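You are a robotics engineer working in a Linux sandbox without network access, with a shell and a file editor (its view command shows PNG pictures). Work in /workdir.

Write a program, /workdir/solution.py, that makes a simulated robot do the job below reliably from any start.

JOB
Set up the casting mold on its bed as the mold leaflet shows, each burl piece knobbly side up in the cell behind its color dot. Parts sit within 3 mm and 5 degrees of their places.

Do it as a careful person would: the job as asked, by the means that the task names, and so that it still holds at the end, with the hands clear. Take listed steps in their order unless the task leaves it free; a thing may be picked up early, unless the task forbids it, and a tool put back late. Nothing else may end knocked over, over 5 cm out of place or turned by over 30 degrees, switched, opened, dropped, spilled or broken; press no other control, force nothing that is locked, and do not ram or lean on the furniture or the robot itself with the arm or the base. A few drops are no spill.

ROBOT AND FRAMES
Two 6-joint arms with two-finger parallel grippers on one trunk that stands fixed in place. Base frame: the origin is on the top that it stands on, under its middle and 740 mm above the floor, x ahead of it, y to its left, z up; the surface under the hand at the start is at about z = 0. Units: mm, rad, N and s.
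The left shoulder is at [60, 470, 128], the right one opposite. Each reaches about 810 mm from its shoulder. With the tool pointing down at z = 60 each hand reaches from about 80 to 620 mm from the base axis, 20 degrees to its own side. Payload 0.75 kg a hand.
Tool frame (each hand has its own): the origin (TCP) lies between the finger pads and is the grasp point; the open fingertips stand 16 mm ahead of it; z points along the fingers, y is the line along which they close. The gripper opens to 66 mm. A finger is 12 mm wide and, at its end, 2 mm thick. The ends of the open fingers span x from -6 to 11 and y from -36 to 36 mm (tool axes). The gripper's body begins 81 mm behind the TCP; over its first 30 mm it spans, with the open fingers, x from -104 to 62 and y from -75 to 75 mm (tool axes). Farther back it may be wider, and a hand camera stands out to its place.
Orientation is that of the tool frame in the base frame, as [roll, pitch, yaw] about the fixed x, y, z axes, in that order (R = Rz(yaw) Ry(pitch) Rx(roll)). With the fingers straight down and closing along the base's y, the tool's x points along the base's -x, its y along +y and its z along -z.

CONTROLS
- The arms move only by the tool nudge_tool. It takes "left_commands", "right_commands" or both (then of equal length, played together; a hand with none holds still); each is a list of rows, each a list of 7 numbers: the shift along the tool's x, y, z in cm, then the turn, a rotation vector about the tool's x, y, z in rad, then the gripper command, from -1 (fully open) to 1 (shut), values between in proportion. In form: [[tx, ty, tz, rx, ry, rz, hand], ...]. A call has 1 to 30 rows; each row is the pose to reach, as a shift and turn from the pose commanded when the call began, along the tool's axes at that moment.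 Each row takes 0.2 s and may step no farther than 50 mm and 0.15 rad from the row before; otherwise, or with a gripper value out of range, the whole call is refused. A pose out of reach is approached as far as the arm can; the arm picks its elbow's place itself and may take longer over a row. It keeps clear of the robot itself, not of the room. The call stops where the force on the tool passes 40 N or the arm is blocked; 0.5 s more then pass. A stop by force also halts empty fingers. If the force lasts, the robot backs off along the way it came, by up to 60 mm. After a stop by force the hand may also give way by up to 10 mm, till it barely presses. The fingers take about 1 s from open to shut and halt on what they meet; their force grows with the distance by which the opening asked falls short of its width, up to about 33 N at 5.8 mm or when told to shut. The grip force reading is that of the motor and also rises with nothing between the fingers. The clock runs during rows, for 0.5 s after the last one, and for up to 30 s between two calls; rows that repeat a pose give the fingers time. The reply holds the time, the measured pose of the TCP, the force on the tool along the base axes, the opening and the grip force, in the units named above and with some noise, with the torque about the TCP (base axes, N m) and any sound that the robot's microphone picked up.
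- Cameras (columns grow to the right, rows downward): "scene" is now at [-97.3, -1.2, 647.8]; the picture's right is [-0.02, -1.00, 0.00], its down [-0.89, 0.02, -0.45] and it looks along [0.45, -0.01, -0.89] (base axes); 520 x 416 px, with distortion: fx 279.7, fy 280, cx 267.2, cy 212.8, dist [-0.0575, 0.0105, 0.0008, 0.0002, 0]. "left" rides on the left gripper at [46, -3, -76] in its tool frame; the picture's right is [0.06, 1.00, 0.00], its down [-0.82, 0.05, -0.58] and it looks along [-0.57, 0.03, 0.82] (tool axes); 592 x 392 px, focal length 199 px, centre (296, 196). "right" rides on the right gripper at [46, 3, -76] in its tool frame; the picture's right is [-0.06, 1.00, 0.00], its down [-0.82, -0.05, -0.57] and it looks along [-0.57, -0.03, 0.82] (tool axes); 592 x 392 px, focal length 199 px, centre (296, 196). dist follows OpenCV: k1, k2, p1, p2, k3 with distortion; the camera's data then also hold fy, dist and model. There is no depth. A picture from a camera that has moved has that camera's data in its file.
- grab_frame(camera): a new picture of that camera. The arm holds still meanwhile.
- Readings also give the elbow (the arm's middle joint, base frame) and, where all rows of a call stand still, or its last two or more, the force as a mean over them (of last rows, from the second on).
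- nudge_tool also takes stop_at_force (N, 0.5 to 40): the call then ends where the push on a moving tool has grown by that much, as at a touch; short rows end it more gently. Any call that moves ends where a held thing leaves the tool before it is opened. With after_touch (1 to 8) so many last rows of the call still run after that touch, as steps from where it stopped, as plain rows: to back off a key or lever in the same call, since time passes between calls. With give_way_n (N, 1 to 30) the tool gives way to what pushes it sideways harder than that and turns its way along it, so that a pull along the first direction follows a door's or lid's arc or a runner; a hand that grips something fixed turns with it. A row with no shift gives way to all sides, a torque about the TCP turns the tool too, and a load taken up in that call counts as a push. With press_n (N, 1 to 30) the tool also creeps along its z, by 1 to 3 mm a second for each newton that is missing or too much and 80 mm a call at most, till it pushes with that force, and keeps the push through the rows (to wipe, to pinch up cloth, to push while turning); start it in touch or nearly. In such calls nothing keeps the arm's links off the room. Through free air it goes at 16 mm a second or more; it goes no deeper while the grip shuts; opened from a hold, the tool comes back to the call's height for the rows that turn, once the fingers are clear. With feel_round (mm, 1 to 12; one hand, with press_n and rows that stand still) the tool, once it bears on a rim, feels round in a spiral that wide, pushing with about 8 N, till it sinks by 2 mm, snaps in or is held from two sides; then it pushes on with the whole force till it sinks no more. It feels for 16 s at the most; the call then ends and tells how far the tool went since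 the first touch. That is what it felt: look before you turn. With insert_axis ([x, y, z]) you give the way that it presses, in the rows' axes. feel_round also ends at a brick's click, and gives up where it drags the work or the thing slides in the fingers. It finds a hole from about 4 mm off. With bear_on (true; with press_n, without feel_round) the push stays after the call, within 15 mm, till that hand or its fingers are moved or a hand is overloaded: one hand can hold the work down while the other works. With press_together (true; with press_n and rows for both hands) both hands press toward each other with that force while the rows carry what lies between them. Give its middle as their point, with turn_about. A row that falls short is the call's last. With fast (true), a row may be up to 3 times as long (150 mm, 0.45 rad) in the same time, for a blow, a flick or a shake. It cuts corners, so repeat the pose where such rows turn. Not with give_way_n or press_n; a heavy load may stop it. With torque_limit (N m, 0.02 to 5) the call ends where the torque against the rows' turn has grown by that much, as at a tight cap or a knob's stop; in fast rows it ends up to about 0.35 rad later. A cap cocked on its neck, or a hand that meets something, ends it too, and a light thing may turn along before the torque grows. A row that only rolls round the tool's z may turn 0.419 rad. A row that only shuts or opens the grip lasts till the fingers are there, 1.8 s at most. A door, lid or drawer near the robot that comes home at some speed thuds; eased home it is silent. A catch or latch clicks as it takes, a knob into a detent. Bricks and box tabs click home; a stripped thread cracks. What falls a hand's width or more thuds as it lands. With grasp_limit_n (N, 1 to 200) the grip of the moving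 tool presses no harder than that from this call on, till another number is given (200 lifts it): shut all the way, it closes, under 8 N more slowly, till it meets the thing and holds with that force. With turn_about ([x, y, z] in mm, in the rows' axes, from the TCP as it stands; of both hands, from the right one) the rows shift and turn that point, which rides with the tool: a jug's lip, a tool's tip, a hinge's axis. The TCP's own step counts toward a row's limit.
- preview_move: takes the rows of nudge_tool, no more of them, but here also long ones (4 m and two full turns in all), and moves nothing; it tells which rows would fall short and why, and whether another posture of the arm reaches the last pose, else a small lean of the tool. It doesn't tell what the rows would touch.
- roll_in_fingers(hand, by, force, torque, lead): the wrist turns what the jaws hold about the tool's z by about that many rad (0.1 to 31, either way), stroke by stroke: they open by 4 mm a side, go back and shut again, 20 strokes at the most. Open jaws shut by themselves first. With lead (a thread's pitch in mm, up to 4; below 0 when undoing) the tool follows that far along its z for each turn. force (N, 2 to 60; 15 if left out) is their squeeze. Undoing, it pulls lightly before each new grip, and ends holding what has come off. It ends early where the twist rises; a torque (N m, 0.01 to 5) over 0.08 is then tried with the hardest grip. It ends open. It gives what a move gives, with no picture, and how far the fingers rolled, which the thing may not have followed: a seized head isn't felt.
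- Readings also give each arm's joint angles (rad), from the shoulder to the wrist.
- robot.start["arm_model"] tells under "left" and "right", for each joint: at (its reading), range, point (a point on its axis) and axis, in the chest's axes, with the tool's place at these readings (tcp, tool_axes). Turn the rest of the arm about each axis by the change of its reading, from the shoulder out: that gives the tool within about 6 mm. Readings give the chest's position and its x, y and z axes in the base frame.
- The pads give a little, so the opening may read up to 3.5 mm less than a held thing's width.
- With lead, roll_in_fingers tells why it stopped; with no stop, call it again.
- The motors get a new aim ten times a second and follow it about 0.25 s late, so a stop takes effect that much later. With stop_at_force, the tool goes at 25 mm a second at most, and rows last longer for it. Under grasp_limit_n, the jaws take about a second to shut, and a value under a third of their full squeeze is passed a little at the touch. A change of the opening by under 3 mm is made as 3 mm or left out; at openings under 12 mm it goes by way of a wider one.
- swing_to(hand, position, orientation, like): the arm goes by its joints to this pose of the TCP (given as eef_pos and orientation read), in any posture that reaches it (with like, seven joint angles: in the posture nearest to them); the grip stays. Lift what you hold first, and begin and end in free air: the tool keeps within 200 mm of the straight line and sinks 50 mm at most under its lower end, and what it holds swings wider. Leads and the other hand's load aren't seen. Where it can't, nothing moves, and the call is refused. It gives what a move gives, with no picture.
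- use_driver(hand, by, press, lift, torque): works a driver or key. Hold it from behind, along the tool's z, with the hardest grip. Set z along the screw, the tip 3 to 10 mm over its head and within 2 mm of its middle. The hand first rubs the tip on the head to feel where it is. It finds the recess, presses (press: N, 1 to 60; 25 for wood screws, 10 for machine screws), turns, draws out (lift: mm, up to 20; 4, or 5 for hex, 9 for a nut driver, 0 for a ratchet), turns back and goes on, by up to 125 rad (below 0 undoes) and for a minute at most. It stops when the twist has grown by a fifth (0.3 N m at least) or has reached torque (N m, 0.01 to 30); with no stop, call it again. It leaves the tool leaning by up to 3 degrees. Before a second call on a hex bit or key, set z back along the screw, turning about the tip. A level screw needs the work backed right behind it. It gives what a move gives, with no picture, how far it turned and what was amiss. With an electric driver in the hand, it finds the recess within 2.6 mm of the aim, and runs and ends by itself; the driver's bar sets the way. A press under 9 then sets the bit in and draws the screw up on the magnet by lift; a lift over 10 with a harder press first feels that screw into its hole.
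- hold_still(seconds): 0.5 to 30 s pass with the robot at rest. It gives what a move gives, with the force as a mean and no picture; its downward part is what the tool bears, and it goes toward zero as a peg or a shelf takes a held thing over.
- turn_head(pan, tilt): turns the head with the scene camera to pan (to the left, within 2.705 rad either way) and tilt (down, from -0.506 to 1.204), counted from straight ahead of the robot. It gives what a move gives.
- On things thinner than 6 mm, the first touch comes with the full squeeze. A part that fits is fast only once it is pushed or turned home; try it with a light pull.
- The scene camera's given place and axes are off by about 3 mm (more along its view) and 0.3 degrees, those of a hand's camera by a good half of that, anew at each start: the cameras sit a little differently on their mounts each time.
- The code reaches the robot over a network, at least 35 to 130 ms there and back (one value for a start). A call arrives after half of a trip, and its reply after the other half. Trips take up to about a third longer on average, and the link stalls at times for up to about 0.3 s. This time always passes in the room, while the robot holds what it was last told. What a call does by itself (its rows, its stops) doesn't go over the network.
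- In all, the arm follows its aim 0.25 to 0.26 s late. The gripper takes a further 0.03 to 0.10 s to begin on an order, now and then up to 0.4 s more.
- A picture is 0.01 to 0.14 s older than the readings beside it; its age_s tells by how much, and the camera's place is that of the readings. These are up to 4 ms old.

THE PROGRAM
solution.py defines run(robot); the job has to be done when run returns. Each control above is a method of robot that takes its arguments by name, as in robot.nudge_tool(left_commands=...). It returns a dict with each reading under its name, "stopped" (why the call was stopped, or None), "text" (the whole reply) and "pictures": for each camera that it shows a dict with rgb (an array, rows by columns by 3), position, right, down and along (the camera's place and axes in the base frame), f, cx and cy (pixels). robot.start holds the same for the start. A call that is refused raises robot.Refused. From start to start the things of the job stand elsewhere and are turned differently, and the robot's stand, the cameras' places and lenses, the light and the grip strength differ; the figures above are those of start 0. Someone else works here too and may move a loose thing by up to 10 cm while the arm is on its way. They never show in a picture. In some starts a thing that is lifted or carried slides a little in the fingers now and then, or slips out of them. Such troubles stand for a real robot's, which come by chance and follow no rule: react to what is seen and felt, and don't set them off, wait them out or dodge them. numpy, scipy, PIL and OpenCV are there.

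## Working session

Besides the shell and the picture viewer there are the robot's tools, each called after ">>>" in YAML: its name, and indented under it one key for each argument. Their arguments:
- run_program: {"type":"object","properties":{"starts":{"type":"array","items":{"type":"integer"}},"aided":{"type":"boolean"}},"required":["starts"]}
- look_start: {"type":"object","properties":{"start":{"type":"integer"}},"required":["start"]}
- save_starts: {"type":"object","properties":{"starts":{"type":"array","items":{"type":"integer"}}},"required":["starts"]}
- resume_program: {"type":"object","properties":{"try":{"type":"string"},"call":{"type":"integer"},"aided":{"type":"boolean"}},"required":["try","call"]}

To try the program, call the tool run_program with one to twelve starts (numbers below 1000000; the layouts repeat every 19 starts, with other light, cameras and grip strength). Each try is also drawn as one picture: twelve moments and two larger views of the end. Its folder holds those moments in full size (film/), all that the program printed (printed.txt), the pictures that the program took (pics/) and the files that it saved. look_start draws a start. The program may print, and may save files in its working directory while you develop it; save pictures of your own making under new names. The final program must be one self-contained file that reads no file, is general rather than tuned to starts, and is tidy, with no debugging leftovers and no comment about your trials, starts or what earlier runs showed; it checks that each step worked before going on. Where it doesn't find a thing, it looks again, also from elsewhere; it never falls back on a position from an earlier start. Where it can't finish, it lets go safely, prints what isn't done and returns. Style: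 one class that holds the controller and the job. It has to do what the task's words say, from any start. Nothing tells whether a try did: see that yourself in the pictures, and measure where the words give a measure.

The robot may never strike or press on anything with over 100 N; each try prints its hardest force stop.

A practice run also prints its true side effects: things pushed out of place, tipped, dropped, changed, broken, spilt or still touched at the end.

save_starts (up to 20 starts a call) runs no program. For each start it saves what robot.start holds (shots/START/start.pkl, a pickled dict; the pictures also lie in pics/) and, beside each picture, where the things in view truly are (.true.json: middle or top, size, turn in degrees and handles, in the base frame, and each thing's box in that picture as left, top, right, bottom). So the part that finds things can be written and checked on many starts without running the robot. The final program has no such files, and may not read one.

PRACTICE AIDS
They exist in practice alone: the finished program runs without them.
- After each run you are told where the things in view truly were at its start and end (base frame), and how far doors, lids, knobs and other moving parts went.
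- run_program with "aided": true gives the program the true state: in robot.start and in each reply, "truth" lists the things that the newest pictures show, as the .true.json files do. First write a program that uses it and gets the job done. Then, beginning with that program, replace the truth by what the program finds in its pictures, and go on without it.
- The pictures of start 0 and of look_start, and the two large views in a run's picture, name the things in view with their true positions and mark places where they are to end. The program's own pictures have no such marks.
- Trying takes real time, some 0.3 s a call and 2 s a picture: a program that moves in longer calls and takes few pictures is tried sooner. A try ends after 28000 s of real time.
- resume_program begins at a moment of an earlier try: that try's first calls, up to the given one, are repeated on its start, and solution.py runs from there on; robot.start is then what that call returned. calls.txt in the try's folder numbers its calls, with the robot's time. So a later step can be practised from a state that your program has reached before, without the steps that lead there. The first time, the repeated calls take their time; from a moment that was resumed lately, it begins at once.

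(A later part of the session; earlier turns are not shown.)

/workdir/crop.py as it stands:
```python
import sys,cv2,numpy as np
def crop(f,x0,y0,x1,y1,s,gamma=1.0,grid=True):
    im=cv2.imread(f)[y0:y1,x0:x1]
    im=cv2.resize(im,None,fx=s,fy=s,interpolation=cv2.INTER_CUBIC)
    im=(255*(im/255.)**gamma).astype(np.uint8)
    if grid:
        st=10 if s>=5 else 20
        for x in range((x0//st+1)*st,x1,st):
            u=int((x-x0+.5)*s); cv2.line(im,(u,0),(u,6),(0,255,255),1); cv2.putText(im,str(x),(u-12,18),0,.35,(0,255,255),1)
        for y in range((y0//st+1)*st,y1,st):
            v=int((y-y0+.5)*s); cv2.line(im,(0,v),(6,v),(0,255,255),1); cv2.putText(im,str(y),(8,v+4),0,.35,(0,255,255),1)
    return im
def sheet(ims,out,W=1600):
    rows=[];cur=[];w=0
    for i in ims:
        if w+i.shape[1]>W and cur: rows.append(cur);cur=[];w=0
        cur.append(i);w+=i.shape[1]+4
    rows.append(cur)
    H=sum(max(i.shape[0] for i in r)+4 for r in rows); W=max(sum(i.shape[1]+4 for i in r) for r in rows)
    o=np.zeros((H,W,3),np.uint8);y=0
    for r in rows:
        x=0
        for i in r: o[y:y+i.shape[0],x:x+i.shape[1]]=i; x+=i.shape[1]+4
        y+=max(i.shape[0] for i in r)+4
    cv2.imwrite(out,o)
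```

View /workdir/tmp/a.png

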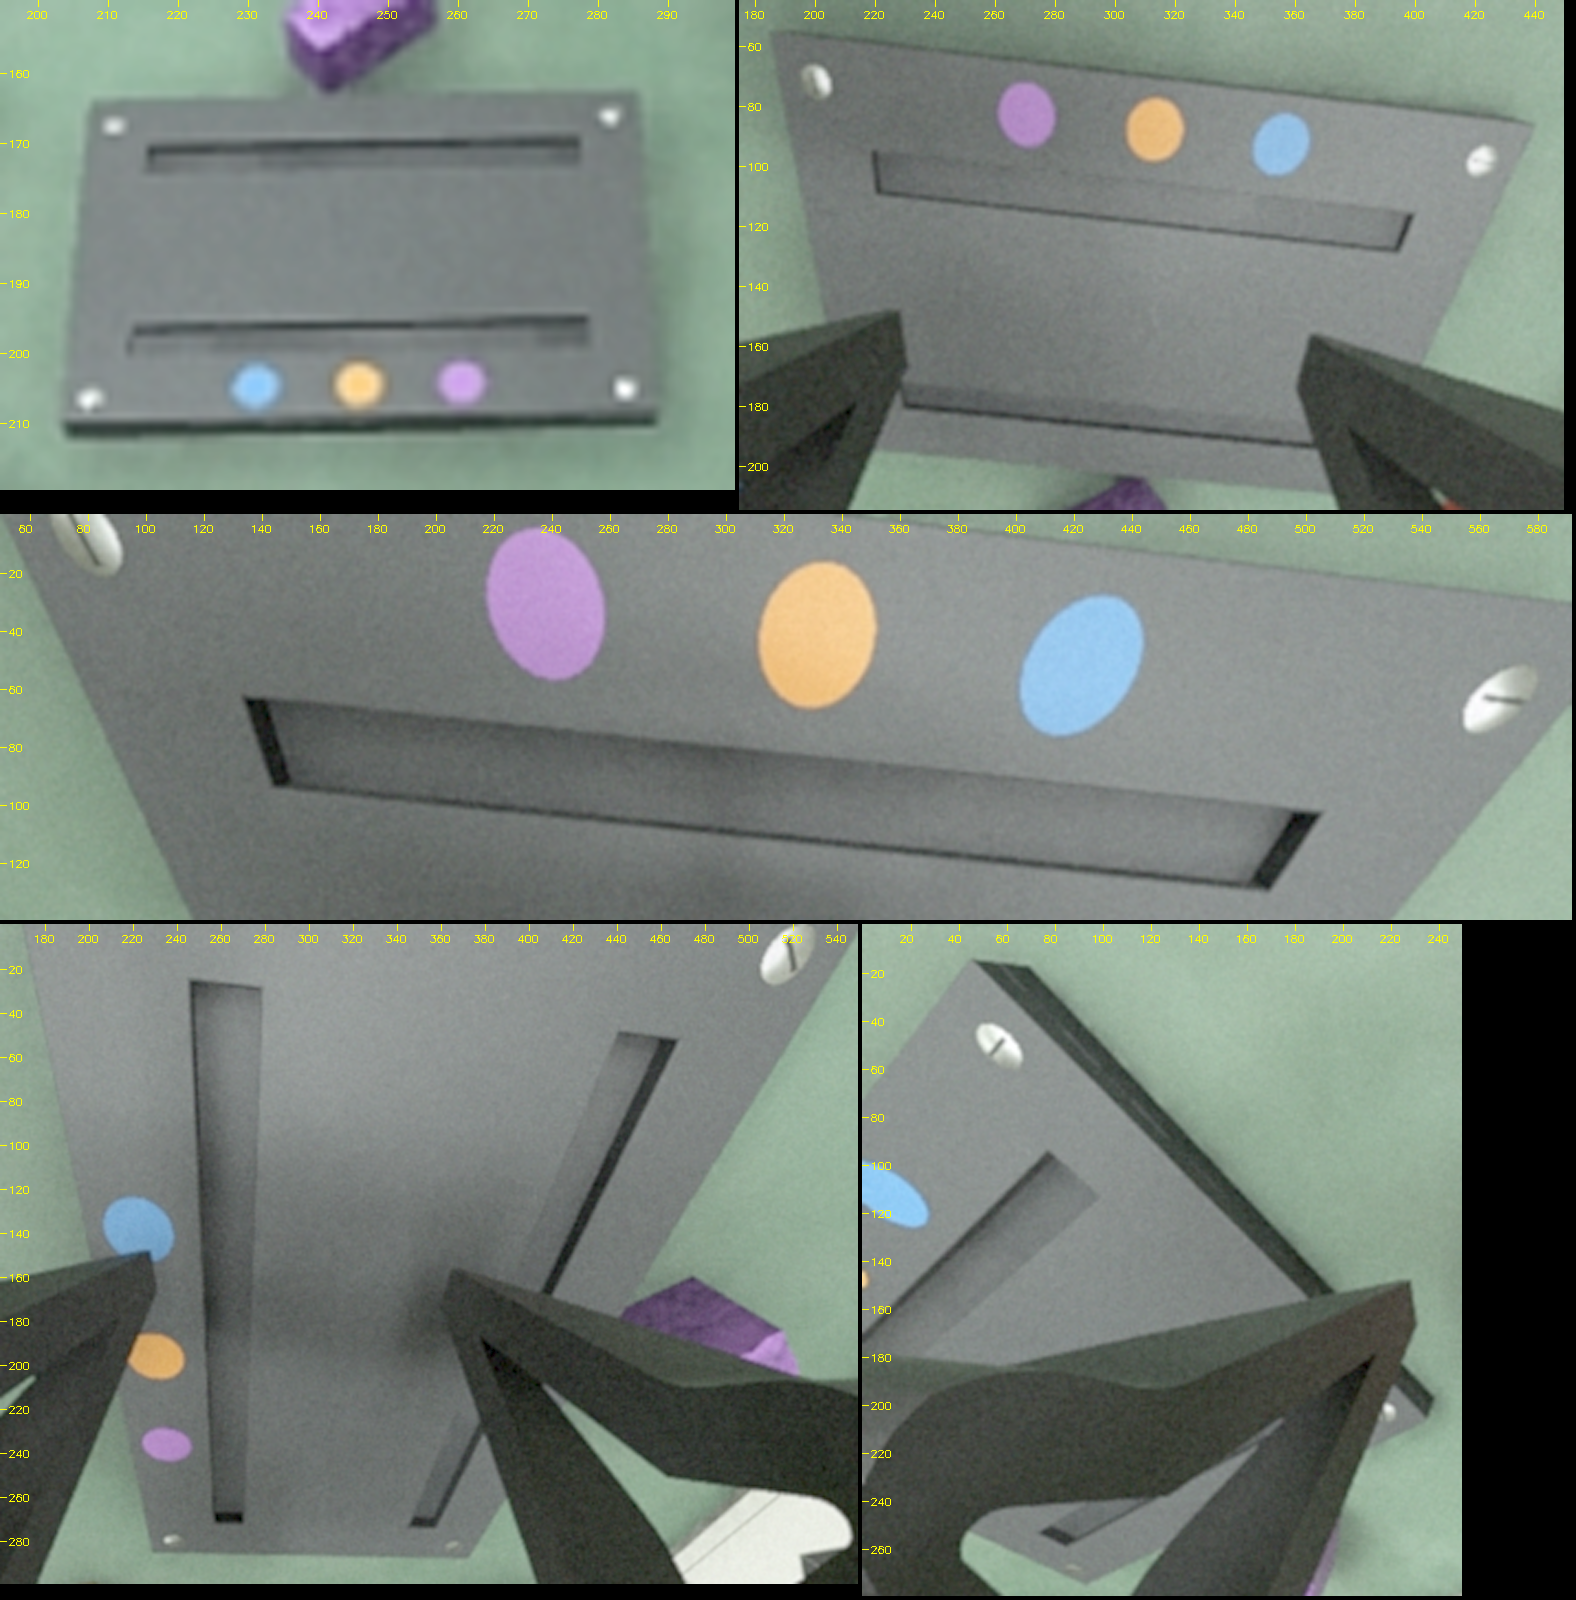

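```bash
cd /workdir; cat > t1.py <<'EOF'
import pickle,numpy as np,cv2
np.set_printoptions(precision=1,suppress=True,linewidth=150)
log=pickle.load(open('runs/004_start0/log.pkl','rb'))
pics=[(t,list(r['pictures'].items())[0]) for t,r in log if r['pictures']]
def bp(c,uv,z):
    K=np.array([[c['f'],0,c['cx']],[0,c.get('fy',c['f']),c['cy']],[0,0,1]])
    n=cv2.undistortPoints(np.array(uv,float).reshape(-1,1,2),K,np.array(c.get('dist',np.zeros(5)),float)).reshape(-1,2)
    d=n[:,:1]*c['right']+n[:,1:]*c['down']+c['along']
    return c['position']+d*((z-c['position'][2])/d[:,2:])
c=pics[0][1][1]
P=bp(c,[(203.7,209.8),(288.3,208),(285.6,162.6),(207.8,164),(231,204.6),(245.7,204.4),(260.5,204.2),(207.5,206.4),(283.8,205),(281.7,166.2),(210.8,167.4),(213.4,196),(278.6,194.5),(215.7,170.3),(277.4,169.1)],12)
o=P[:4].mean(0); u=(P[1]-P[0]+P[2]-P[3]);u/=np.linalg.norm(u); v=np.cross([0,0,1],u)
print(o,np.degrees(np.arctan2(u[1],u[0])))
print(np.c_[(P-o)@u,(P-o)@v])
# leaflet from above
src=np.array([(216.2,248.6),(376.3,226.5),(414.5,369.5),(208.8,379.5)],np.float32)
L,W=220,140
H=cv2.getPerspectiveTransform(src,np.array([(L/2,-W/2),(-L/2,-W/2),(-L/2,W/2),(L/2,W/2)],np.float32))
im=cv2.imread('runs/004_start0/pics/076_right.png')
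S=np.array([[6,0,720],[0,-6,480],[0,0,1.]])
w=cv2.warpPerspective(im,S@H,(1440,960),flags=cv2.INTER_CUBIC)
for x in range(-110,111,10): cv2.line(w,(720+6*x,470),(720+6*x,490),(0,255,255),1); cv2.putText(w,str(x),(710+6*x,505),0,.4,(0,255,255))
for y in range(-70,71,10): cv2.line(w,(710,480-6*y),(730,480-6*y),(0,255,255),1); cv2.putText(w,str(y),(735,485-6*y),0,.4,(0,255,255))
cv2.imwrite('tmp/a.png',w)
EOF
python3 t1.py
```

```text
[306.3  46.8  12. ] -89.86892524988001
[[-108.6  -72.2]
 [ 108.5  -71.8]
 [ 109.1   71.8]
 [-109.    72.2]
 [ -38.9  -58.6]
 [  -0.9  -58.9]
 [  37.3  -59.2]
 [ -99.5  -62.5]
 [  97.4  -62.8]
 [  97.6   59.7]
 [ -99.7   60.3]
 [ -86.3  -31.9]
 [  85.3  -31.2]
 [ -85.4   50.1]
 [  85.2   50.1]]
```

View /workdir/tmp/a.png

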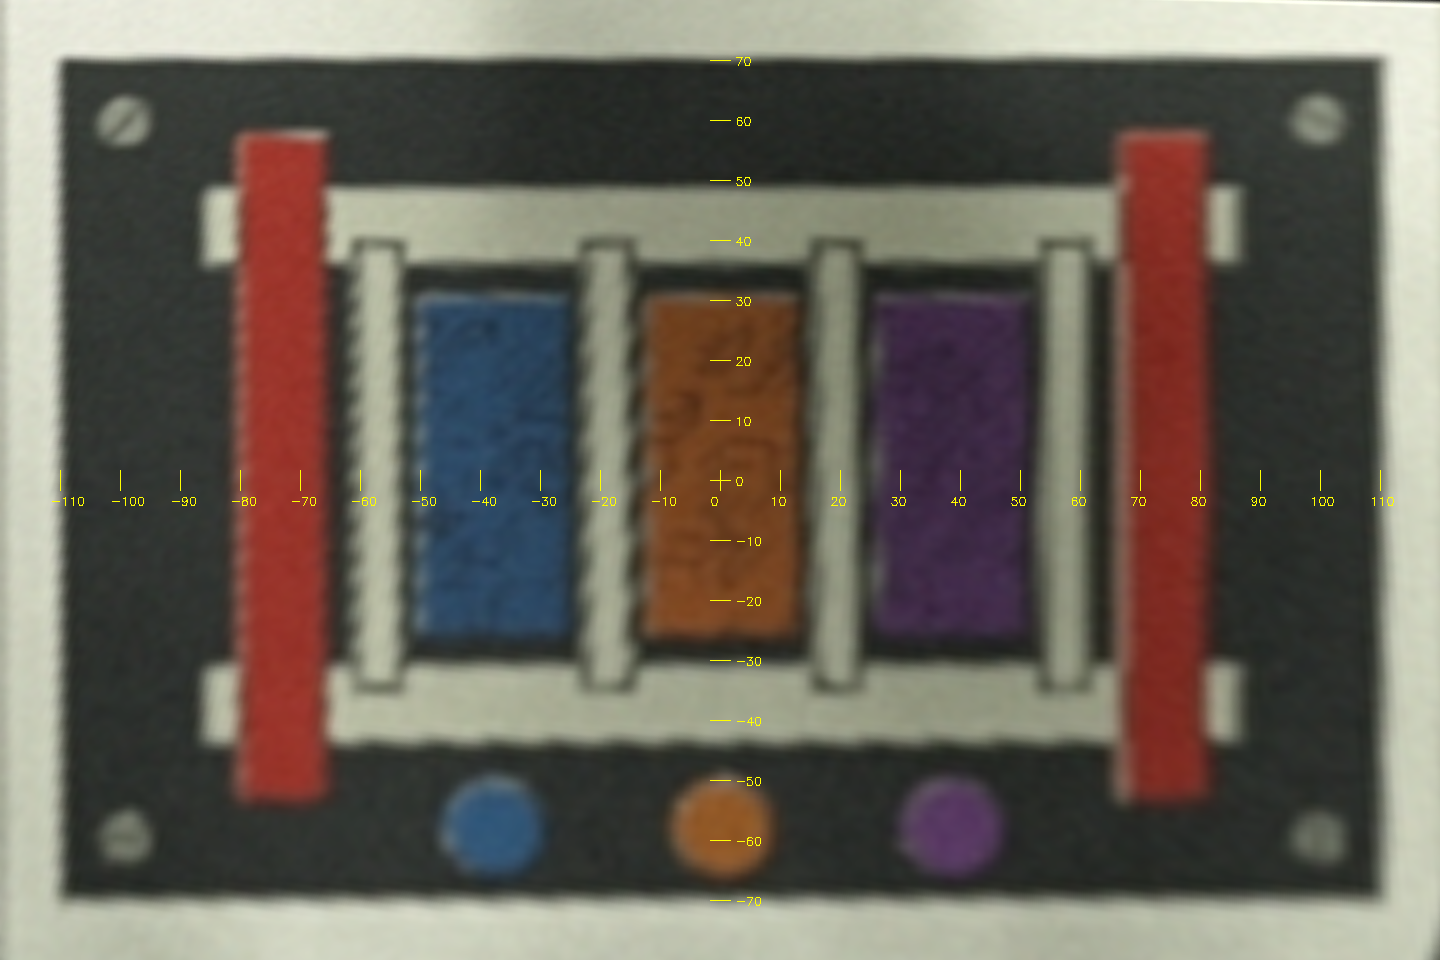

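```bash
cd /workdir; cat > vis0.py <<'EOF'
import numpy as np, cv2
from types import SimpleNamespace as NS
from scipy.spatial.transform import Rotation as Rot
np.set_printoptions(precision=2,suppress=True,linewidth=170)
COL=dict(mat=(95,130,105),bed=(72,75,80),white=(235,235,235),red=(215,70,55),wood=(185,150,90),blue=(70,130,200),orange=(220,140,50),purple=(150,85,180),steel=(200,200,195))
def pose(p=(0,0,0),R=None,yaw=0):
    T=np.eye(4); T[:3,3]=p; T[:3,:3]=Rot.from_euler('z',yaw).as_matrix() if R is None else R; return T
def inv(T):
    return pose(-T[:3,:3].T@T[:3,3],T[:3,:3].T)
def app(T,p): return np.asarray(p)@T[:3,:3].T+T[:3,3]
def exp(d): return pose(d[:3],Rot.from_rotvec(d[3:]).as_matrix())
def log(T): return np.r_[T[:3,3],Rot.from_matrix(T[:3,:3]).as_rotvec()]
def shape(boxes,paint,discs=(),step=2.0):
    B=np.array(boxes,float).reshape(-1,3,2)
    g=[np.unique(B[:,a]) for a in range(3)]
    mid=np.meshgrid(*[(a[1:]+a[:-1])/2 for a in g],indexing='ij')
    full=np.zeros(mid[0].shape,bool)
    for b in B: full|=np.all([(m>lo)&(m<hi) for m,(lo,hi) in zip(mid,b)],0)
    full=np.pad(full,1).astype(int)
    P=[];D=[]
    for a in range(3):
        b,c=(a+1)%3,(a+2)%3
        f=full.transpose(a,b,c)
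        crease=(f[:,:-1,:-1]+f[:,1:,1:]-f[:,1:,:-1]-f[:,:-1,1:])!=0
        for j,k in zip(*np.nonzero(crease.any(0))):
            ch=np.flatnonzero(np.diff(crease[:,j,k].astype(int)))
            for lo,hi in g[a][ch].reshape(-1,2):
                n=max(1,int((hi-lo-1)/step))
                p=np.zeros((n,3)); p[:,a]=(lo+hi)/2+(np.arange(n)-(n-1)/2)*step; p[:,b]=g[b][j]; p[:,c]=g[c][k]
                P.append(p); D.append(np.tile(np.eye(3)[a],(n,1)))
    nb=sum(map(len,P)); disc=[]
    for i,(x,y,z,r,col) in enumerate(discs):
        t=np.arange(0,2*np.pi,step/r/1.5)
        P.append(np.c_[x+r*np.cos(t),y+r*np.sin(t),z+0*t]); D.append(np.c_[-np.sin(t),np.cos(t),0*t]); disc+=[(i,a) for a in t]
    return NS(B=B,colour=np.array(COL[paint],float),discs=discs,P=np.vstack(P),D=np.vstack(D),nb=nb,disc=np.array(disc))
def view(c):
    hand='dist' not in c
    T=pose(c['position'],Rot.from_matrix(np.array([c['right'],c['down'],c['along']]).T).as_matrix())
    K=np.array([[c['f'],0,c['cx']-.5*hand],[0,c.get('fy',c['f']),c['cy']-.5*hand],[0,0,1]])
    rgb=c['rgb']
    if not hand: rgb=cv2.undistort(rgb,K,np.array(c['dist'],float))
    return NS(T=T,T0=T.copy(),K=K,rgb=rgb,im=rgb.astype(np.float32),free=np.ones(rgb.shape[:2],bool))
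def proj(v,P,T=None):
    q=app(inv(v.T if T is None else T),P); return (q[...,:2]/q[...,2:])*np.diag(v.K)[:2]+v.K[:2,2],q[...,2]
def rays(v,uv): return np.c_[(uv-v.K[:2,2])/np.diag(v.K)[:2],np.ones(len(uv))]@v.T[:3,:3].T
def trace(v,uv,bodies):
    d=rays(v,uv); o=v.T[:3,3]
    t=np.where(d[:,2]<-1e-6,-o[2]/np.minimum(d[:,2],-1e-6),1e9); col=np.tile(np.array(COL['mat'],float),(len(d),1)); face=np.zeros(len(d),int)
    for n,b in enumerate(bodies):
        ol=app(inv(b.T),o); dl=d@b.T[:3,:3]; dl[np.abs(dl)<1e-9]=1e-9
        x=(b.shape.B-ol[:,None])[None]/dl[:,None,:,None]
        near=np.minimum(x[...,0],x[...,1]); far=np.maximum(x[...,0],x[...,1]).min(-1); tin=near.max(-1)
        tin[(tin>far)|(tin<0)]=2e9
        k=tin.argmin(1); i=np.arange(len(d)); hit=np.flatnonzero(tin[i,k]<t); k=k[hit]
        t[hit]=tin[hit,k]; ax=near[hit,k].argmax(-1)
        col[hit]=b.shape.colour*np.where(ax==2,1,.55)[:,None]; face[hit]=1+3*n+ax
        p=ol+dl[hit]*t[hit,None]
        for x,y,z,r,c in b.shape.discs: col[hit[np.hypot(p[:,0]-x,p[:,1]-y)<r]]=COL[c]
    return t,col,face
def edges(v,b,bodies,gap=2.5):
    P=app(b.T,b.shape.P); uv,z=proj(v,P); tn=proj(v,P+.1*b.shape.D@b.T[:3,:3].T)[0]-uv
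    h,w=v.free.shape; L=np.linalg.norm(tn,axis=1)
    i=np.flatnonzero((z>15)&(uv>3).all(1)&(uv[:,0]<w-4)&(uv[:,1]<h-4)&(L*z/v.K[0,0]>.02))
    i=i[v.free[uv[i,1].round().astype(int),uv[i,0].round().astype(int)]]
    i=i[trace(v,uv[i],bodies)[0]>z[i]-.3]
    n=tn[i][:,::-1]*(1,-1)/L[i,None]
    c=[trace(v,uv[i]+s*n,bodies)[1] for s in (-gap,-.3,.3,gap)]
    dc=c[2]-c[1]
    ok=(np.linalg.norm(dc,axis=1)>20)&(np.abs(c[0]-c[1]).sum(1)<10)&(np.abs(c[3]-c[2]).sum(1)<10)
    return NS(i=i[ok],uv=uv[i[ok]],n=n[ok],dc=dc[ok])
def search(v,e,R):
    s=np.arange(-R-1,R+1.01,.5,dtype=np.float32); t=e.n[:,::-1]*(1,-1)
    prof=0
    for k in (-1,0,1):
        p=(e.uv[:,None]+s[None,:,None]*e.n[:,None]+k*t[:,None]).astype(np.float32)
        prof=prof+cv2.remap(v.im,p[...,0],p[...,1],cv2.INTER_CUBIC,borderMode=cv2.BORDER_REPLICATE)/3
    L=np.linalg.norm(e.dc,axis=1)
    g=np.einsum('nsc,nc->ns',prof[:,4:]-prof[:,:-4],e.dc/L[:,None]**2); s=s[2:-2]
    k=(g*np.exp(-.5*(s/R)**2))[:,1:-1].argmax(1)+1; i=np.arange(len(k))
    for _ in range(2): k=np.clip(k+np.argmax([g[i,k-1],g[i,k],g[i,k+1]],0)-1,1,len(s)-2)
    a,b,c=g[i,k-1],g[i,k],g[i,k+1]
    off=s[k]+.25*(a-c)/np.minimum(a-2*b+c,-1e-6)
    ok=(b>=a)&(b>=c)&(b>.22)
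    return off,ok,b
def draw(v,bodies,s=2,box=None):
    im=cv2.resize(v.rgb[...,::-1],None,fx=s,fy=s,interpolation=cv2.INTER_CUBIC)
    for b in bodies:
        for u in edges(v,b,bodies,.4).uv: cv2.circle(im,tuple(((u+.5)*s*16-8).astype(int)),10,(0,0,255) if b.shape.colour[0]!=215 else (255,255,0),-1,cv2.LINE_AA,4)
    if box: im=im[box[1]*s:box[3]*s,box[0]*s:box[2]*s]
    return im
def jac(v,P,n,c):
    """d(normal px)/d(twist about c, world axes) when points move"""
    q=app(inv(v.T),P); f=np.diag(v.K)[:2]
    g=np.c_[n*f/q[:,2:],-(n*f*q[:,:2]).sum(1)/q[:,2]**2]@v.T[:3,:3].T
    return np.c_[g,np.cross(P-c,g)]
def fitcam(v,use,bodies,Rs=(12,12,8,8,5,5,3,3,2,2),sig=(8,8,8,.07,.07,.07)):
    for R in Rs:
        J=[];r=[];N=0
        for b in use:
            e=edges(v,b,bodies)
            if len(e.i)==0: continue
            off,ok,_=search(v,e,R); N+=len(ok)
            J.append(-jac(v,app(b.T,b.shape.P[e.i[ok]]),e.n[ok],v.T[:3,3])); r.append(off[ok])
        J=np.vstack(J); r=np.concatenate(r); d=np.zeros(6)
        x0=np.r_[v.T[:3,3]-v.T0[:3,3],Rot.from_matrix(v.T[:3,:3]@v.T0[:3,:3].T).as_rotvec()]; W=np.diag(1/np.array(sig)**2)
        for k in range(8):
            w=1/(1+((r-J@d)/max(.4,R/(1+k)))**2)
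            d=np.linalg.solve((J.T*w)@J+W,(J.T*w)@r-W@x0)
        v.T=pose(v.T[:3,3]+d[:3],Rot.from_rotvec(d[3:]).as_matrix()@v.T[:3,:3])
    res=r-J@d
    return (np.abs(res)<.7).sum(),N,np.median(np.abs(res))
def fingers(v,name,gap=66):
    g=cv2.GaussianBlur(v.rgb.max(2),(0,0),1.2)<42
    g[:135]=0
    g=cv2.morphologyEx(g.astype(np.uint8),cv2.MORPH_OPEN,np.ones((7,7)))
    v.free=cv2.dilate(g,np.ones((15,15)))==0
def bed_geo(p):
    L,W,H,F,a,b,gw,gl=p['L'],p['W'],p['H'],p['F'],p['a'],p['b'],p['gw'],p['gl']
    boxes=[(-L,L,-W,W,0,F),(-L,L,-W,a-gw,0,H),(-L,L,a+gw,b-gw,0,H),(-L,L,b+gw,W,0,H),(-L,-gl,-W,W,0,H),(gl,L,-W,W,0,H)]
    discs=[(k*p['dp'],p['dy'],H+p['dz'],p['dr'],c) for k,c in ((-1,'blue'),(0,'orange'),(1,'purple'))]
    return boxes,'bed',discs
def wall_geo(p):
    L,T,H,N,n0,n1,sw,sd,pi=85,6,46,p['N'],p['n0'],p['n1'],p['sw'],p['sd'],p['pi']
    T=p['T']; H=p['H']
    xs=[-n0]+[k*pi+s*sw for k in (-1.5,-.5,.5,1.5) for s in (-1,1)]+[n0]
    boxes=[(-n0,n0,-T,T-sd,0,H)]+[(xs[i],xs[i+1],-T,T,0,H) for i in range(0,10,2)]+[(-L,-n0,-T,T,0,N),(n0,L,-T,T,0,N),(-L,-n1,-T,T,0,H),(n1,L,-T,T,0,H)]
    return boxes,'white',[]
def yoke_geo(p):
    return [(-p['T'],p['T'],-p['L'],p['L'],p['U'],p['H']),(-p['T'],p['T'],-p['L'],-p['I'],0,p['H']),(-p['T'],p['T'],p['I'],p['L'],0,p['H'])],'red',[]
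def div_geo(p): return [(-p['T'],p['T'],-p['L'],p['L'],0,p['H'])],'white',[]
GEO=dict(bed=(bed_geo,dict(L=109,W=72,H=12,F=8,a=-38,b=44,gw=6.8,gl=85.8,dp=38,dy=-59,dr=8,dz=0)),
 wall=(wall_geo,dict(N=40,n0=65,n1=81,sw=4.8,sd=4,pi=38,T=6,H=46)),yoke=(yoke_geo,dict(T=7,L=57,U=22,H=40,I=48)),div=(div_geo,dict(T=4,L=38.5,H=40)))
EOF
cat > t2.py <<'EOF'
from vis0 import *
from crop import sheet
import pickle
log_=pickle.load(open('runs/004_start0/log.pkl','rb'))
pics=[(t,)+list(r['pictures'].items())[0] for t,r in log_ if r['pictures']]
S={k:shape(*f(p)) for k,(f,p) in GEO.items()}
rad=np.radians
bodies=[NS(kind='bed',T=pose((306.3,46.8,0),yaw=rad(-90))),NS(kind='wall',T=pose((106,113,0),yaw=rad(-127))),NS(kind='wall',T=pose((214,269,0),yaw=rad(-102))),
 NS(kind='yoke',T=pose((501,302,0),yaw=rad(134))),NS(kind='yoke',T=pose((349,245,0),yaw=rad(-125)))]+[NS(kind='div',T=pose((x,y,5),yaw=rad(-61))) for x,y in ((179,-144),(200,-183),(221,-222),(242,-260))]
for b in bodies: b.shape=S[b.kind]
ims=[];V=[]
for t,n,c in pics:
    v=view(c)
    if n!='scene': fingers(v,n)
    r=fitcam(v,bodies,bodies,Rs=(20,20,12,12,8,8,5,5,3,3,2,2) if n!='scene' else (3,3,2,2))
    d=np.r_[v.T[:3,3]-v.T0[:3,3],np.degrees(Rot.from_matrix(v.T[:3,:3]@v.T0[:3,:3].T).as_rotvec())]
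    print(len(V),t,n,r,d); ims.append(draw(v,bodies,1)); V.append(v)
sheet([ims[i] for i in (1,2,4,6,10,11,13,15,16)],'tmp/a.png',1800)
pickle.dump((V,bodies),open('tmp/v.pkl','wb'))
EOF
time python3 t2.py
```

```text
0 scene scene (np.int64(1472), 1817, np.float64(0.20144613541778023)) [ 4.12  0.36  3.29  0.21  0.28 -0.03]
1 bed left (np.int64(327), 792, np.float64(0.32316155560776955)) [-47.99  -7.55 -18.24  -2.82 -14.39   1.76]
2 bed left (np.int64(549), 781, np.float64(0.23150444094286654)) [ -7.96 -13.09  -5.98  -0.97  -2.57   2.03]
3 bed left (np.int64(238), 433, np.float64(0.36832855899934946)) [ -7.49 -11.33  -6.27  -1.53  -2.81   1.99]
4 bed left (np.int64(395), 694, np.float64(0.45524809608554095)) [-7.22 -9.54 -4.37 -1.53 -1.56  1.89]
5 bed left (np.int64(360), 603, np.float64(0.32942171158975064)) [-6.91 -8.25 -3.94 -1.41 -1.67  1.59]
6 bed left (np.int64(468), 910, np.float64(0.49439787689709747)) [ -3.95 -10.98  -1.35  -1.11  -1.69   1.41]
7 leaflet left (np.int64(236), 448, np.float64(0.29067839697555653)) [ -4.7  -15.76  -1.08  -1.13  -1.65   1.64]
8 leaflet left (np.int64(191), 213, np.float64(0.11679632684610006)) [ -6.05 -15.92   6.86  -3.23  -1.78   1.53]
9 leaflet left (np.int64(36), 48, np.float64(0.15301603651082743)) [-2.76 -3.48  3.08 -3.13 -1.82  1.13]
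10 part left (np.int64(688), 1092, np.float64(0.3158937710848521)) [-4.64 -7.65 -3.43 -1.32 -1.95  1.87]
11 part left (np.int64(270), 384, np.float64(0.254058797716433)) [-2.49 -4.49  0.22 -1.95 -1.64  1.73]
12 part left (np.int64(681), 968, np.float64(0.2639073654884282)) [-7.51 -5.16 -2.26 -0.95 -2.12  2.05]
13 part left (np.int64(198), 391, np.float64(0.3669732241288308)) [-2.89 -8.44  0.24  0.05 -1.28  2.13]
14 part left (np.int64(224), 441, np.float64(0.3780057064947779)) [-2.27 -3.13  1.5  -2.55 -2.41  2.22]
15 part right (np.int64(535), 978, np.float64(0.2768504885708312)) [ 0.9   0.91 -0.87  1.01 -0.88  3.8 ]
16 part right (np.int64(392), 598, np.float64(0.40432468909667396)) [-3.68  3.8  -0.27  0.25 -0.53  3.45]Traceback (most recent call last):
  File "/workdir/t2.py", line 15, in <module>
    r=fitcam(v,bodies,bodies,Rs=(20,20,12,12,8,8,5,5,3,3,2,2) if n!='scene' else (3,3,2,2))
  File "/workdir/vis0.py", line 104, in fitcam
    J=np.vstack(J); r=np.concatenate(r); d=np.zeros(6)
    return _nx.concatenate(arrs, 0, dtype=dtype, casting=casting)
           ~~~~~~~~~~~~~~~^^^^^^^^^^^^^^^^^^^^^^^^^^^^^^^^^^^^^^^
ValueError: need at least one array to concatenate

real	0m13.402s
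user	0m12.676s
sys	0m0.405s
```

View /workdir/tmp/a.png

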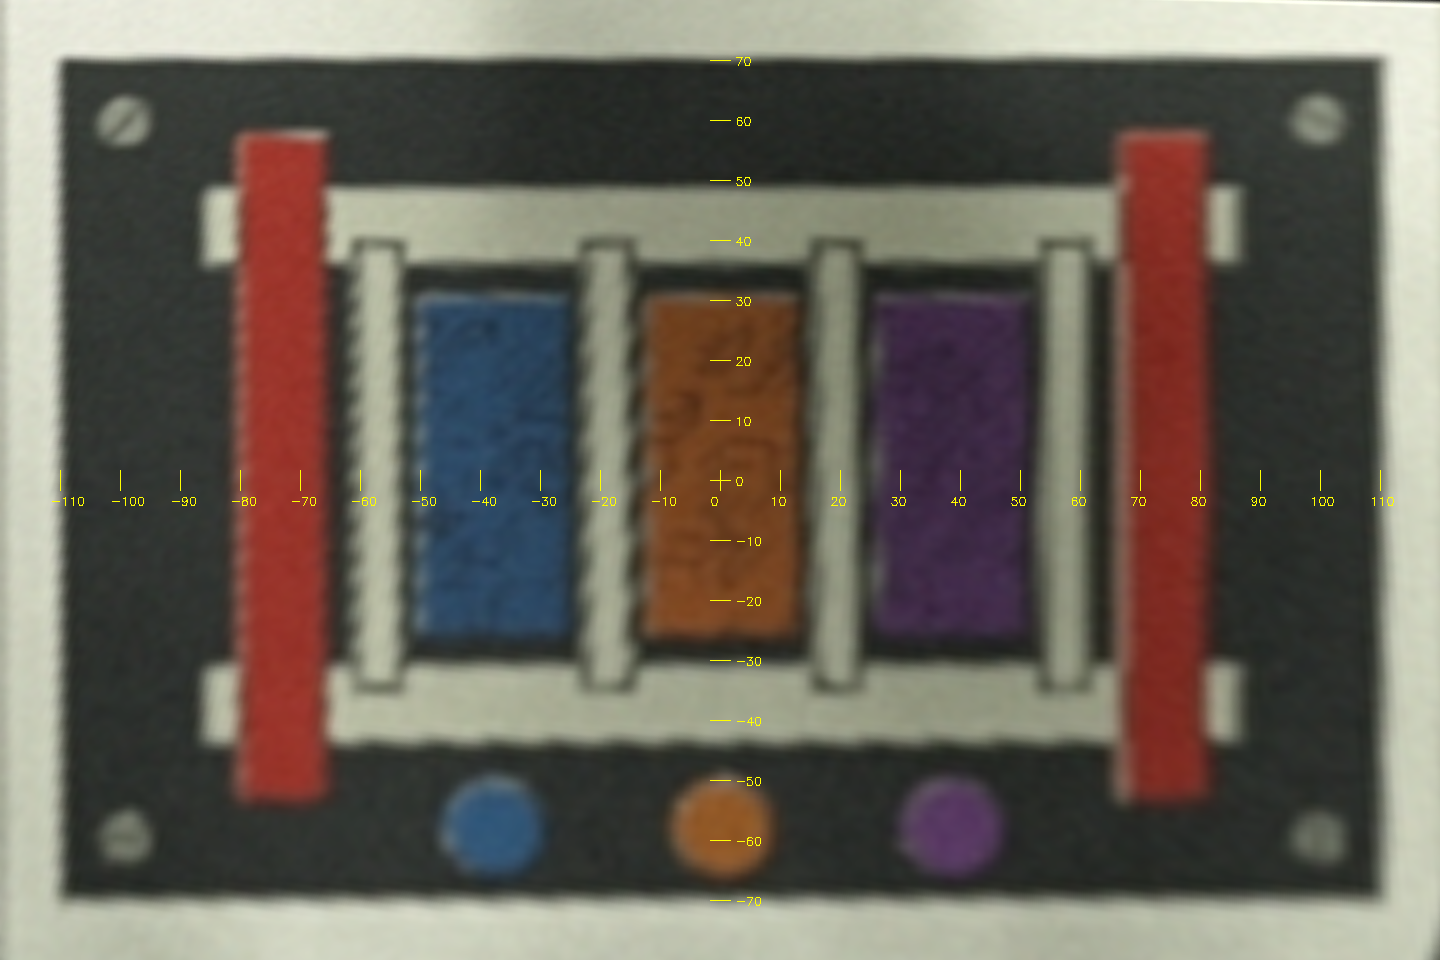

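```bash
cd /workdir; cat > ba.py <<'EOF'
from vis0 import *
def flat(geo):
    return np.array(geo[0],float).reshape(-1,3,2)
def dpts(kind,sh,key,GEO):
    f,p=GEO[kind]; q=dict(p); q[key]+=.01
    g0,g1=f(p),f(q); B0,B1=flat(g0),flat(g1); out=np.zeros_like(sh.P)
    for a in range(3):
        x,i=np.unique(B0[:,a].ravel(),return_index=True)
        out[:sh.nb,a]=np.interp(sh.P[:sh.nb,a],x,(B1-B0)[:,a].ravel()[i])
    if g0[2]:
        dd=np.array([d[:4] for d in g1[2]],float)-np.array([d[:4] for d in g0[2]],float)
        k=sh.disc[:,0].astype(int); t=sh.disc[:,1]
        out[sh.nb:]=dd[k,:3]+dd[k,3:]*np.c_[np.cos(t),np.sin(t),0*t]
    return out/.01
def ba(V,bodies,GEO,free,iters=8,Rs=None,bsig=(.3,.3,.006),fitf=False):
    keys=[(k,n) for k in free for n in free[k]]
    for b in bodies:
        if not hasattr(b,'T0'): b.T0=b.T.copy()
    for it in range(iters):
        R=(Rs or [4,4,3,3,2,2,2,2,2,2,2,2])[it]
        S={k:shape(*f(p)) for k,(f,p) in GEO.items()}
        for b in bodies: b.shape=S[b.kind]
        dP={(k,n):dpts(k,S[k],n,GEO) for k,n in keys}
        nv=6*len(V); nb=3*len(bodies); N=nv+nb+len(keys)+4
        J=[];r=[]
        for iv,v in enumerate(V):
            for ib,b in enumerate(bodies):
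                e=edges(v,b,bodies)
                if len(e.i)==0: continue
                off,ok,_=search(v,e,R); i=e.i[ok]; P=app(b.T,b.shape.P[i]); j=np.zeros((len(i),N))
                j[:,6*iv:6*iv+6]=-jac(v,P,e.n[ok],v.T[:3,3]); jb=jac(v,P,e.n[ok],b.T[:3,3]); j[:,nv+3*ib:nv+3*ib+3]=jb[:,[0,1,5]]
                for ik,(k,n) in enumerate(keys):
                    if k==b.kind: j[:,nv+nb+ik]=(jb[:,:3]*(dP[k,n][i]@b.T[:3,:3].T)).sum(1)
                h=int(v.name=='right')
                if v.name!='scene':
                    j[:,-4+h]=np.sign(e.dc[ok].sum(1))
                    if fitf: j[:,-2+h]=((e.uv[ok]-v.K[:2,2])*e.n[ok]).sum(1)/v.K[0,0]
                J.append(j); r.append(off[ok])
        J=np.vstack(J); r=np.concatenate(r); x0=np.zeros(N); sg=np.full(N,3.)
        for iv,v in enumerate(V):
            x0[6*iv:6*iv+6]=np.r_[v.T[:3,3]-v.T0[:3,3],Rot.from_matrix(v.T[:3,:3]@v.T0[:3,:3].T).as_rotvec()]; sg[6*iv:6*iv+6]=(10,10,10,.07,.07,.07)
        for ib,b in enumerate(bodies):
            x0[nv+3*ib:nv+3*ib+3]=np.r_[(b.T-b.T0)[:2,3],Rot.from_matrix(b.T[:3,:3]@b.T0[:3,:3].T).as_rotvec()[2]]
            sg[nv+3*ib:nv+3*ib+3]=(10,10,.1) if b.kind=='bed' else bsig
        W=np.diag(1/sg**2); d=np.zeros(N)
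        for k in range(5):
            w=1/(1+((r-J@d)/max(.3,R/(2+2*k)))**2)
            H=(J.T*w)@J+W; d=np.linalg.solve(H,(J.T*w)@r-W@x0)
        for iv,v in enumerate(V):
            x=d[6*iv:6*iv+6]; v.T=pose(v.T[:3,3]+x[:3],Rot.from_rotvec(x[3:]).as_matrix()@v.T[:3,:3])
            if v.name!='scene': v.K[0,0]=v.K[1,1]=v.K[0,0]+d[-2+int(v.name=='right')]
        for ib,b in enumerate(bodies):
            x=d[nv+3*ib:nv+3*ib+3]; b.T=pose(b.T[:3,3]+(x[0],x[1],0),Rot.from_euler('z',x[2]).as_matrix()@b.T[:3,:3])
        for ik,(k,n) in enumerate(keys): GEO[k][1][n]+=d[nv+nb+ik]
        print(it,len(r),np.median(np.abs(r-J@d)).round(3),d[-4:],V[-1].K[0,0],V[1].K[0,0])
    sd=np.sqrt(np.diag(np.linalg.inv(H)))*.5
    for k in free: print(k,' '.join(f'{n}={GEO[k][1][n]:.2f}({sd[nv+nb+ik]:.2f})' for ik,(kk,n) in enumerate(keys) if kk==k))
EOF
cat > t2.py <<'EOF'
from ba import *
from crop import sheet
import pickle
log_=pickle.load(open('runs/004_start0/log.pkl','rb'))
pics=[(t,)+list(r['pictures'].items())[0] for t,r in log_ if r['pictures']]
S={k:shape(*f(p)) for k,(f,p) in GEO.items()}
rad=np.radians
bodies=[NS(kind='bed',T=pose((308,47,0),yaw=rad(-90))),NS(kind='wall',T=pose((106,113,0),yaw=rad(-127))),NS(kind='wall',T=pose((214,269,0),yaw=rad(-102))),
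 NS(kind='yoke',T=pose((501,302,0),yaw=rad(134))),NS(kind='yoke',T=pose((349,245,0),yaw=rad(-125)))]+[NS(kind='div',T=pose((x,y,5),yaw=rad(-61))) for x,y in ((179,-144),(200,-183),(221,-222),(242,-260))]
for b in bodies: b.shape=S[b.kind]
V=[]
for k,(t,n,c) in enumerate(pics[:17]):
    if k==9: continue
    v=view(c); v.name=n
    if n!='scene': fingers(v,n)
    if n=='left': v.T=pose(v.T[:3,3]+(-5,-9,-3),Rot.from_rotvec(rad([-1.3,-1.9,1.9])).as_matrix()@v.T[:3,:3])
    r=fitcam(v,bodies,bodies,Rs=(8,8,5,5,3,3,2,2) if n=='left' else (20,12,8,5,3,3,2,2) if n=='right' else (3,3,2))
    V.append(v)
free={k:list(p) for k,(f,p) in GEO.items()}
ba(V,bodies,GEO,free,10)
for v in V: print(v.name,np.r_[v.T[:3,3]-v.T0[:3,3],np.degrees(Rot.from_matrix(v.T[:3,:3]@v.T0[:3,:3].T).as_rotvec())])
for b in bodies: print(b.kind,b.T[:3,3],np.degrees(log(b.T)[5]).round(2))
ims=[draw(v,bodies,2) for v in V]
sheet([ims[i][:560,:] for i in (2,6,9,13,10,14)],'tmp/a.png',2400)
pickle.dump((V,bodies),open('tmp/v.pkl','wb'))
EOF
time python3 t2.py
```

```text
0 10182 0.139 [-0.24 -0.21  0.    0.  ] 198.7 198.7
1 10684 0.138 [-0.23 -0.19  0.    0.  ] 198.7 198.7
2 10486 0.133 [-0.24 -0.2   0.    0.  ] 198.7 198.7
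3 10527 0.133 [-0.24 -0.2   0.    0.  ] 198.7 198.7
4 10417 0.127 [-0.23 -0.2   0.    0.  ] 198.7 198.7
5 10422 0.127 [-0.23 -0.2   0.    0.  ] 198.7 198.7
6 10420 0.127 [-0.23 -0.2   0.    0.  ] 198.7 198.7
7 10415 0.127 [-0.23 -0.2   0.    0.  ] 198.7 198.7
8 10422 0.127 [-0.23 -0.2   0.    0.  ] 198.7 198.7
9 10417 0.128 [-0.23 -0.2   0.    0.  ] 198.7 198.7
bed L=109.97(0.05) W=72.60(0.04) H=13.07(0.06) F=7.62(0.07) a=-38.59(0.04) b=43.39(0.04) gw=6.45(0.03) gl=85.52(0.06) dp=37.98(0.03) dy=-59.53(0.04) dr=7.98(0.01) dz=0.39(0.07)
wall N=39.96(0.09) n0=65.39(0.08) n1=80.64(0.09) sw=4.45(0.06) sd=3.97(0.05) pi=37.93(0.06) T=5.97(0.02) H=44.87(0.07)
yoke T=6.70(0.02) L=56.71(0.05) U=21.71(0.08) H=38.73(0.07) I=48.11(0.09)
div T=3.98(0.02) L=38.52(0.04) H=38.26(0.09)
scene [ 2.46  2.25  1.15  0.11  0.1  -0.06]
left [-6.18 -7.84 -4.5  -1.53 -2.04  2.09]
left [-6.07 -7.74 -4.34 -1.64 -1.95  1.9 ]
left [-5.52 -7.77 -4.36 -1.53 -2.03  1.85]
left [-8.45 -6.2  -4.27 -1.59 -2.13  1.95]
left [-7.98 -6.16 -4.19 -1.51 -2.21  1.68]
left [-3.93 -5.04 -1.39 -1.65 -1.91  1.89]
left [-4.06 -8.91 -1.63 -2.09 -1.79  1.64]
left [-5.84 -4.1  -3.27 -1.31  0.02  0.98]
left [-4.67 -7.11 -4.33 -1.42 -1.94  1.76]
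left [-3.23 -5.27 -2.08 -1.33 -2.03  1.61]
left [-7.26 -4.55 -3.7  -1.16 -2.08  1.98]
left [-4.95 -6.09 -4.89 -0.69 -2.37  1.79]
left [-1.88 -5.32 -3.55 -0.61 -2.24  1.81]
right [-2.18  2.32 -2.85  0.55 -2.07  3.49]
right [-7.55  3.09 -1.91  0.6  -2.17  3.57]
bed [307.47  50.42   0.  ] -90.02
wall [105.67 112.94   0.  ] -126.85
wall [213.95 268.86   0.  ] -102.15
yoke [501.03 302.16   0.  ] 133.55
yoke [349.28 245.04   0.  ] -125.15
div [ 179.04 -144.19    5.  ] -61.36
div [ 200.02 -182.83    5.  ] -61.34
div [ 221.04 -221.62    5.  ] -61.32
div [ 242.05 -260.29    5.  ] -61.13
real	0m18.124s
user	0m19.293s
sys	0m0.381s
```

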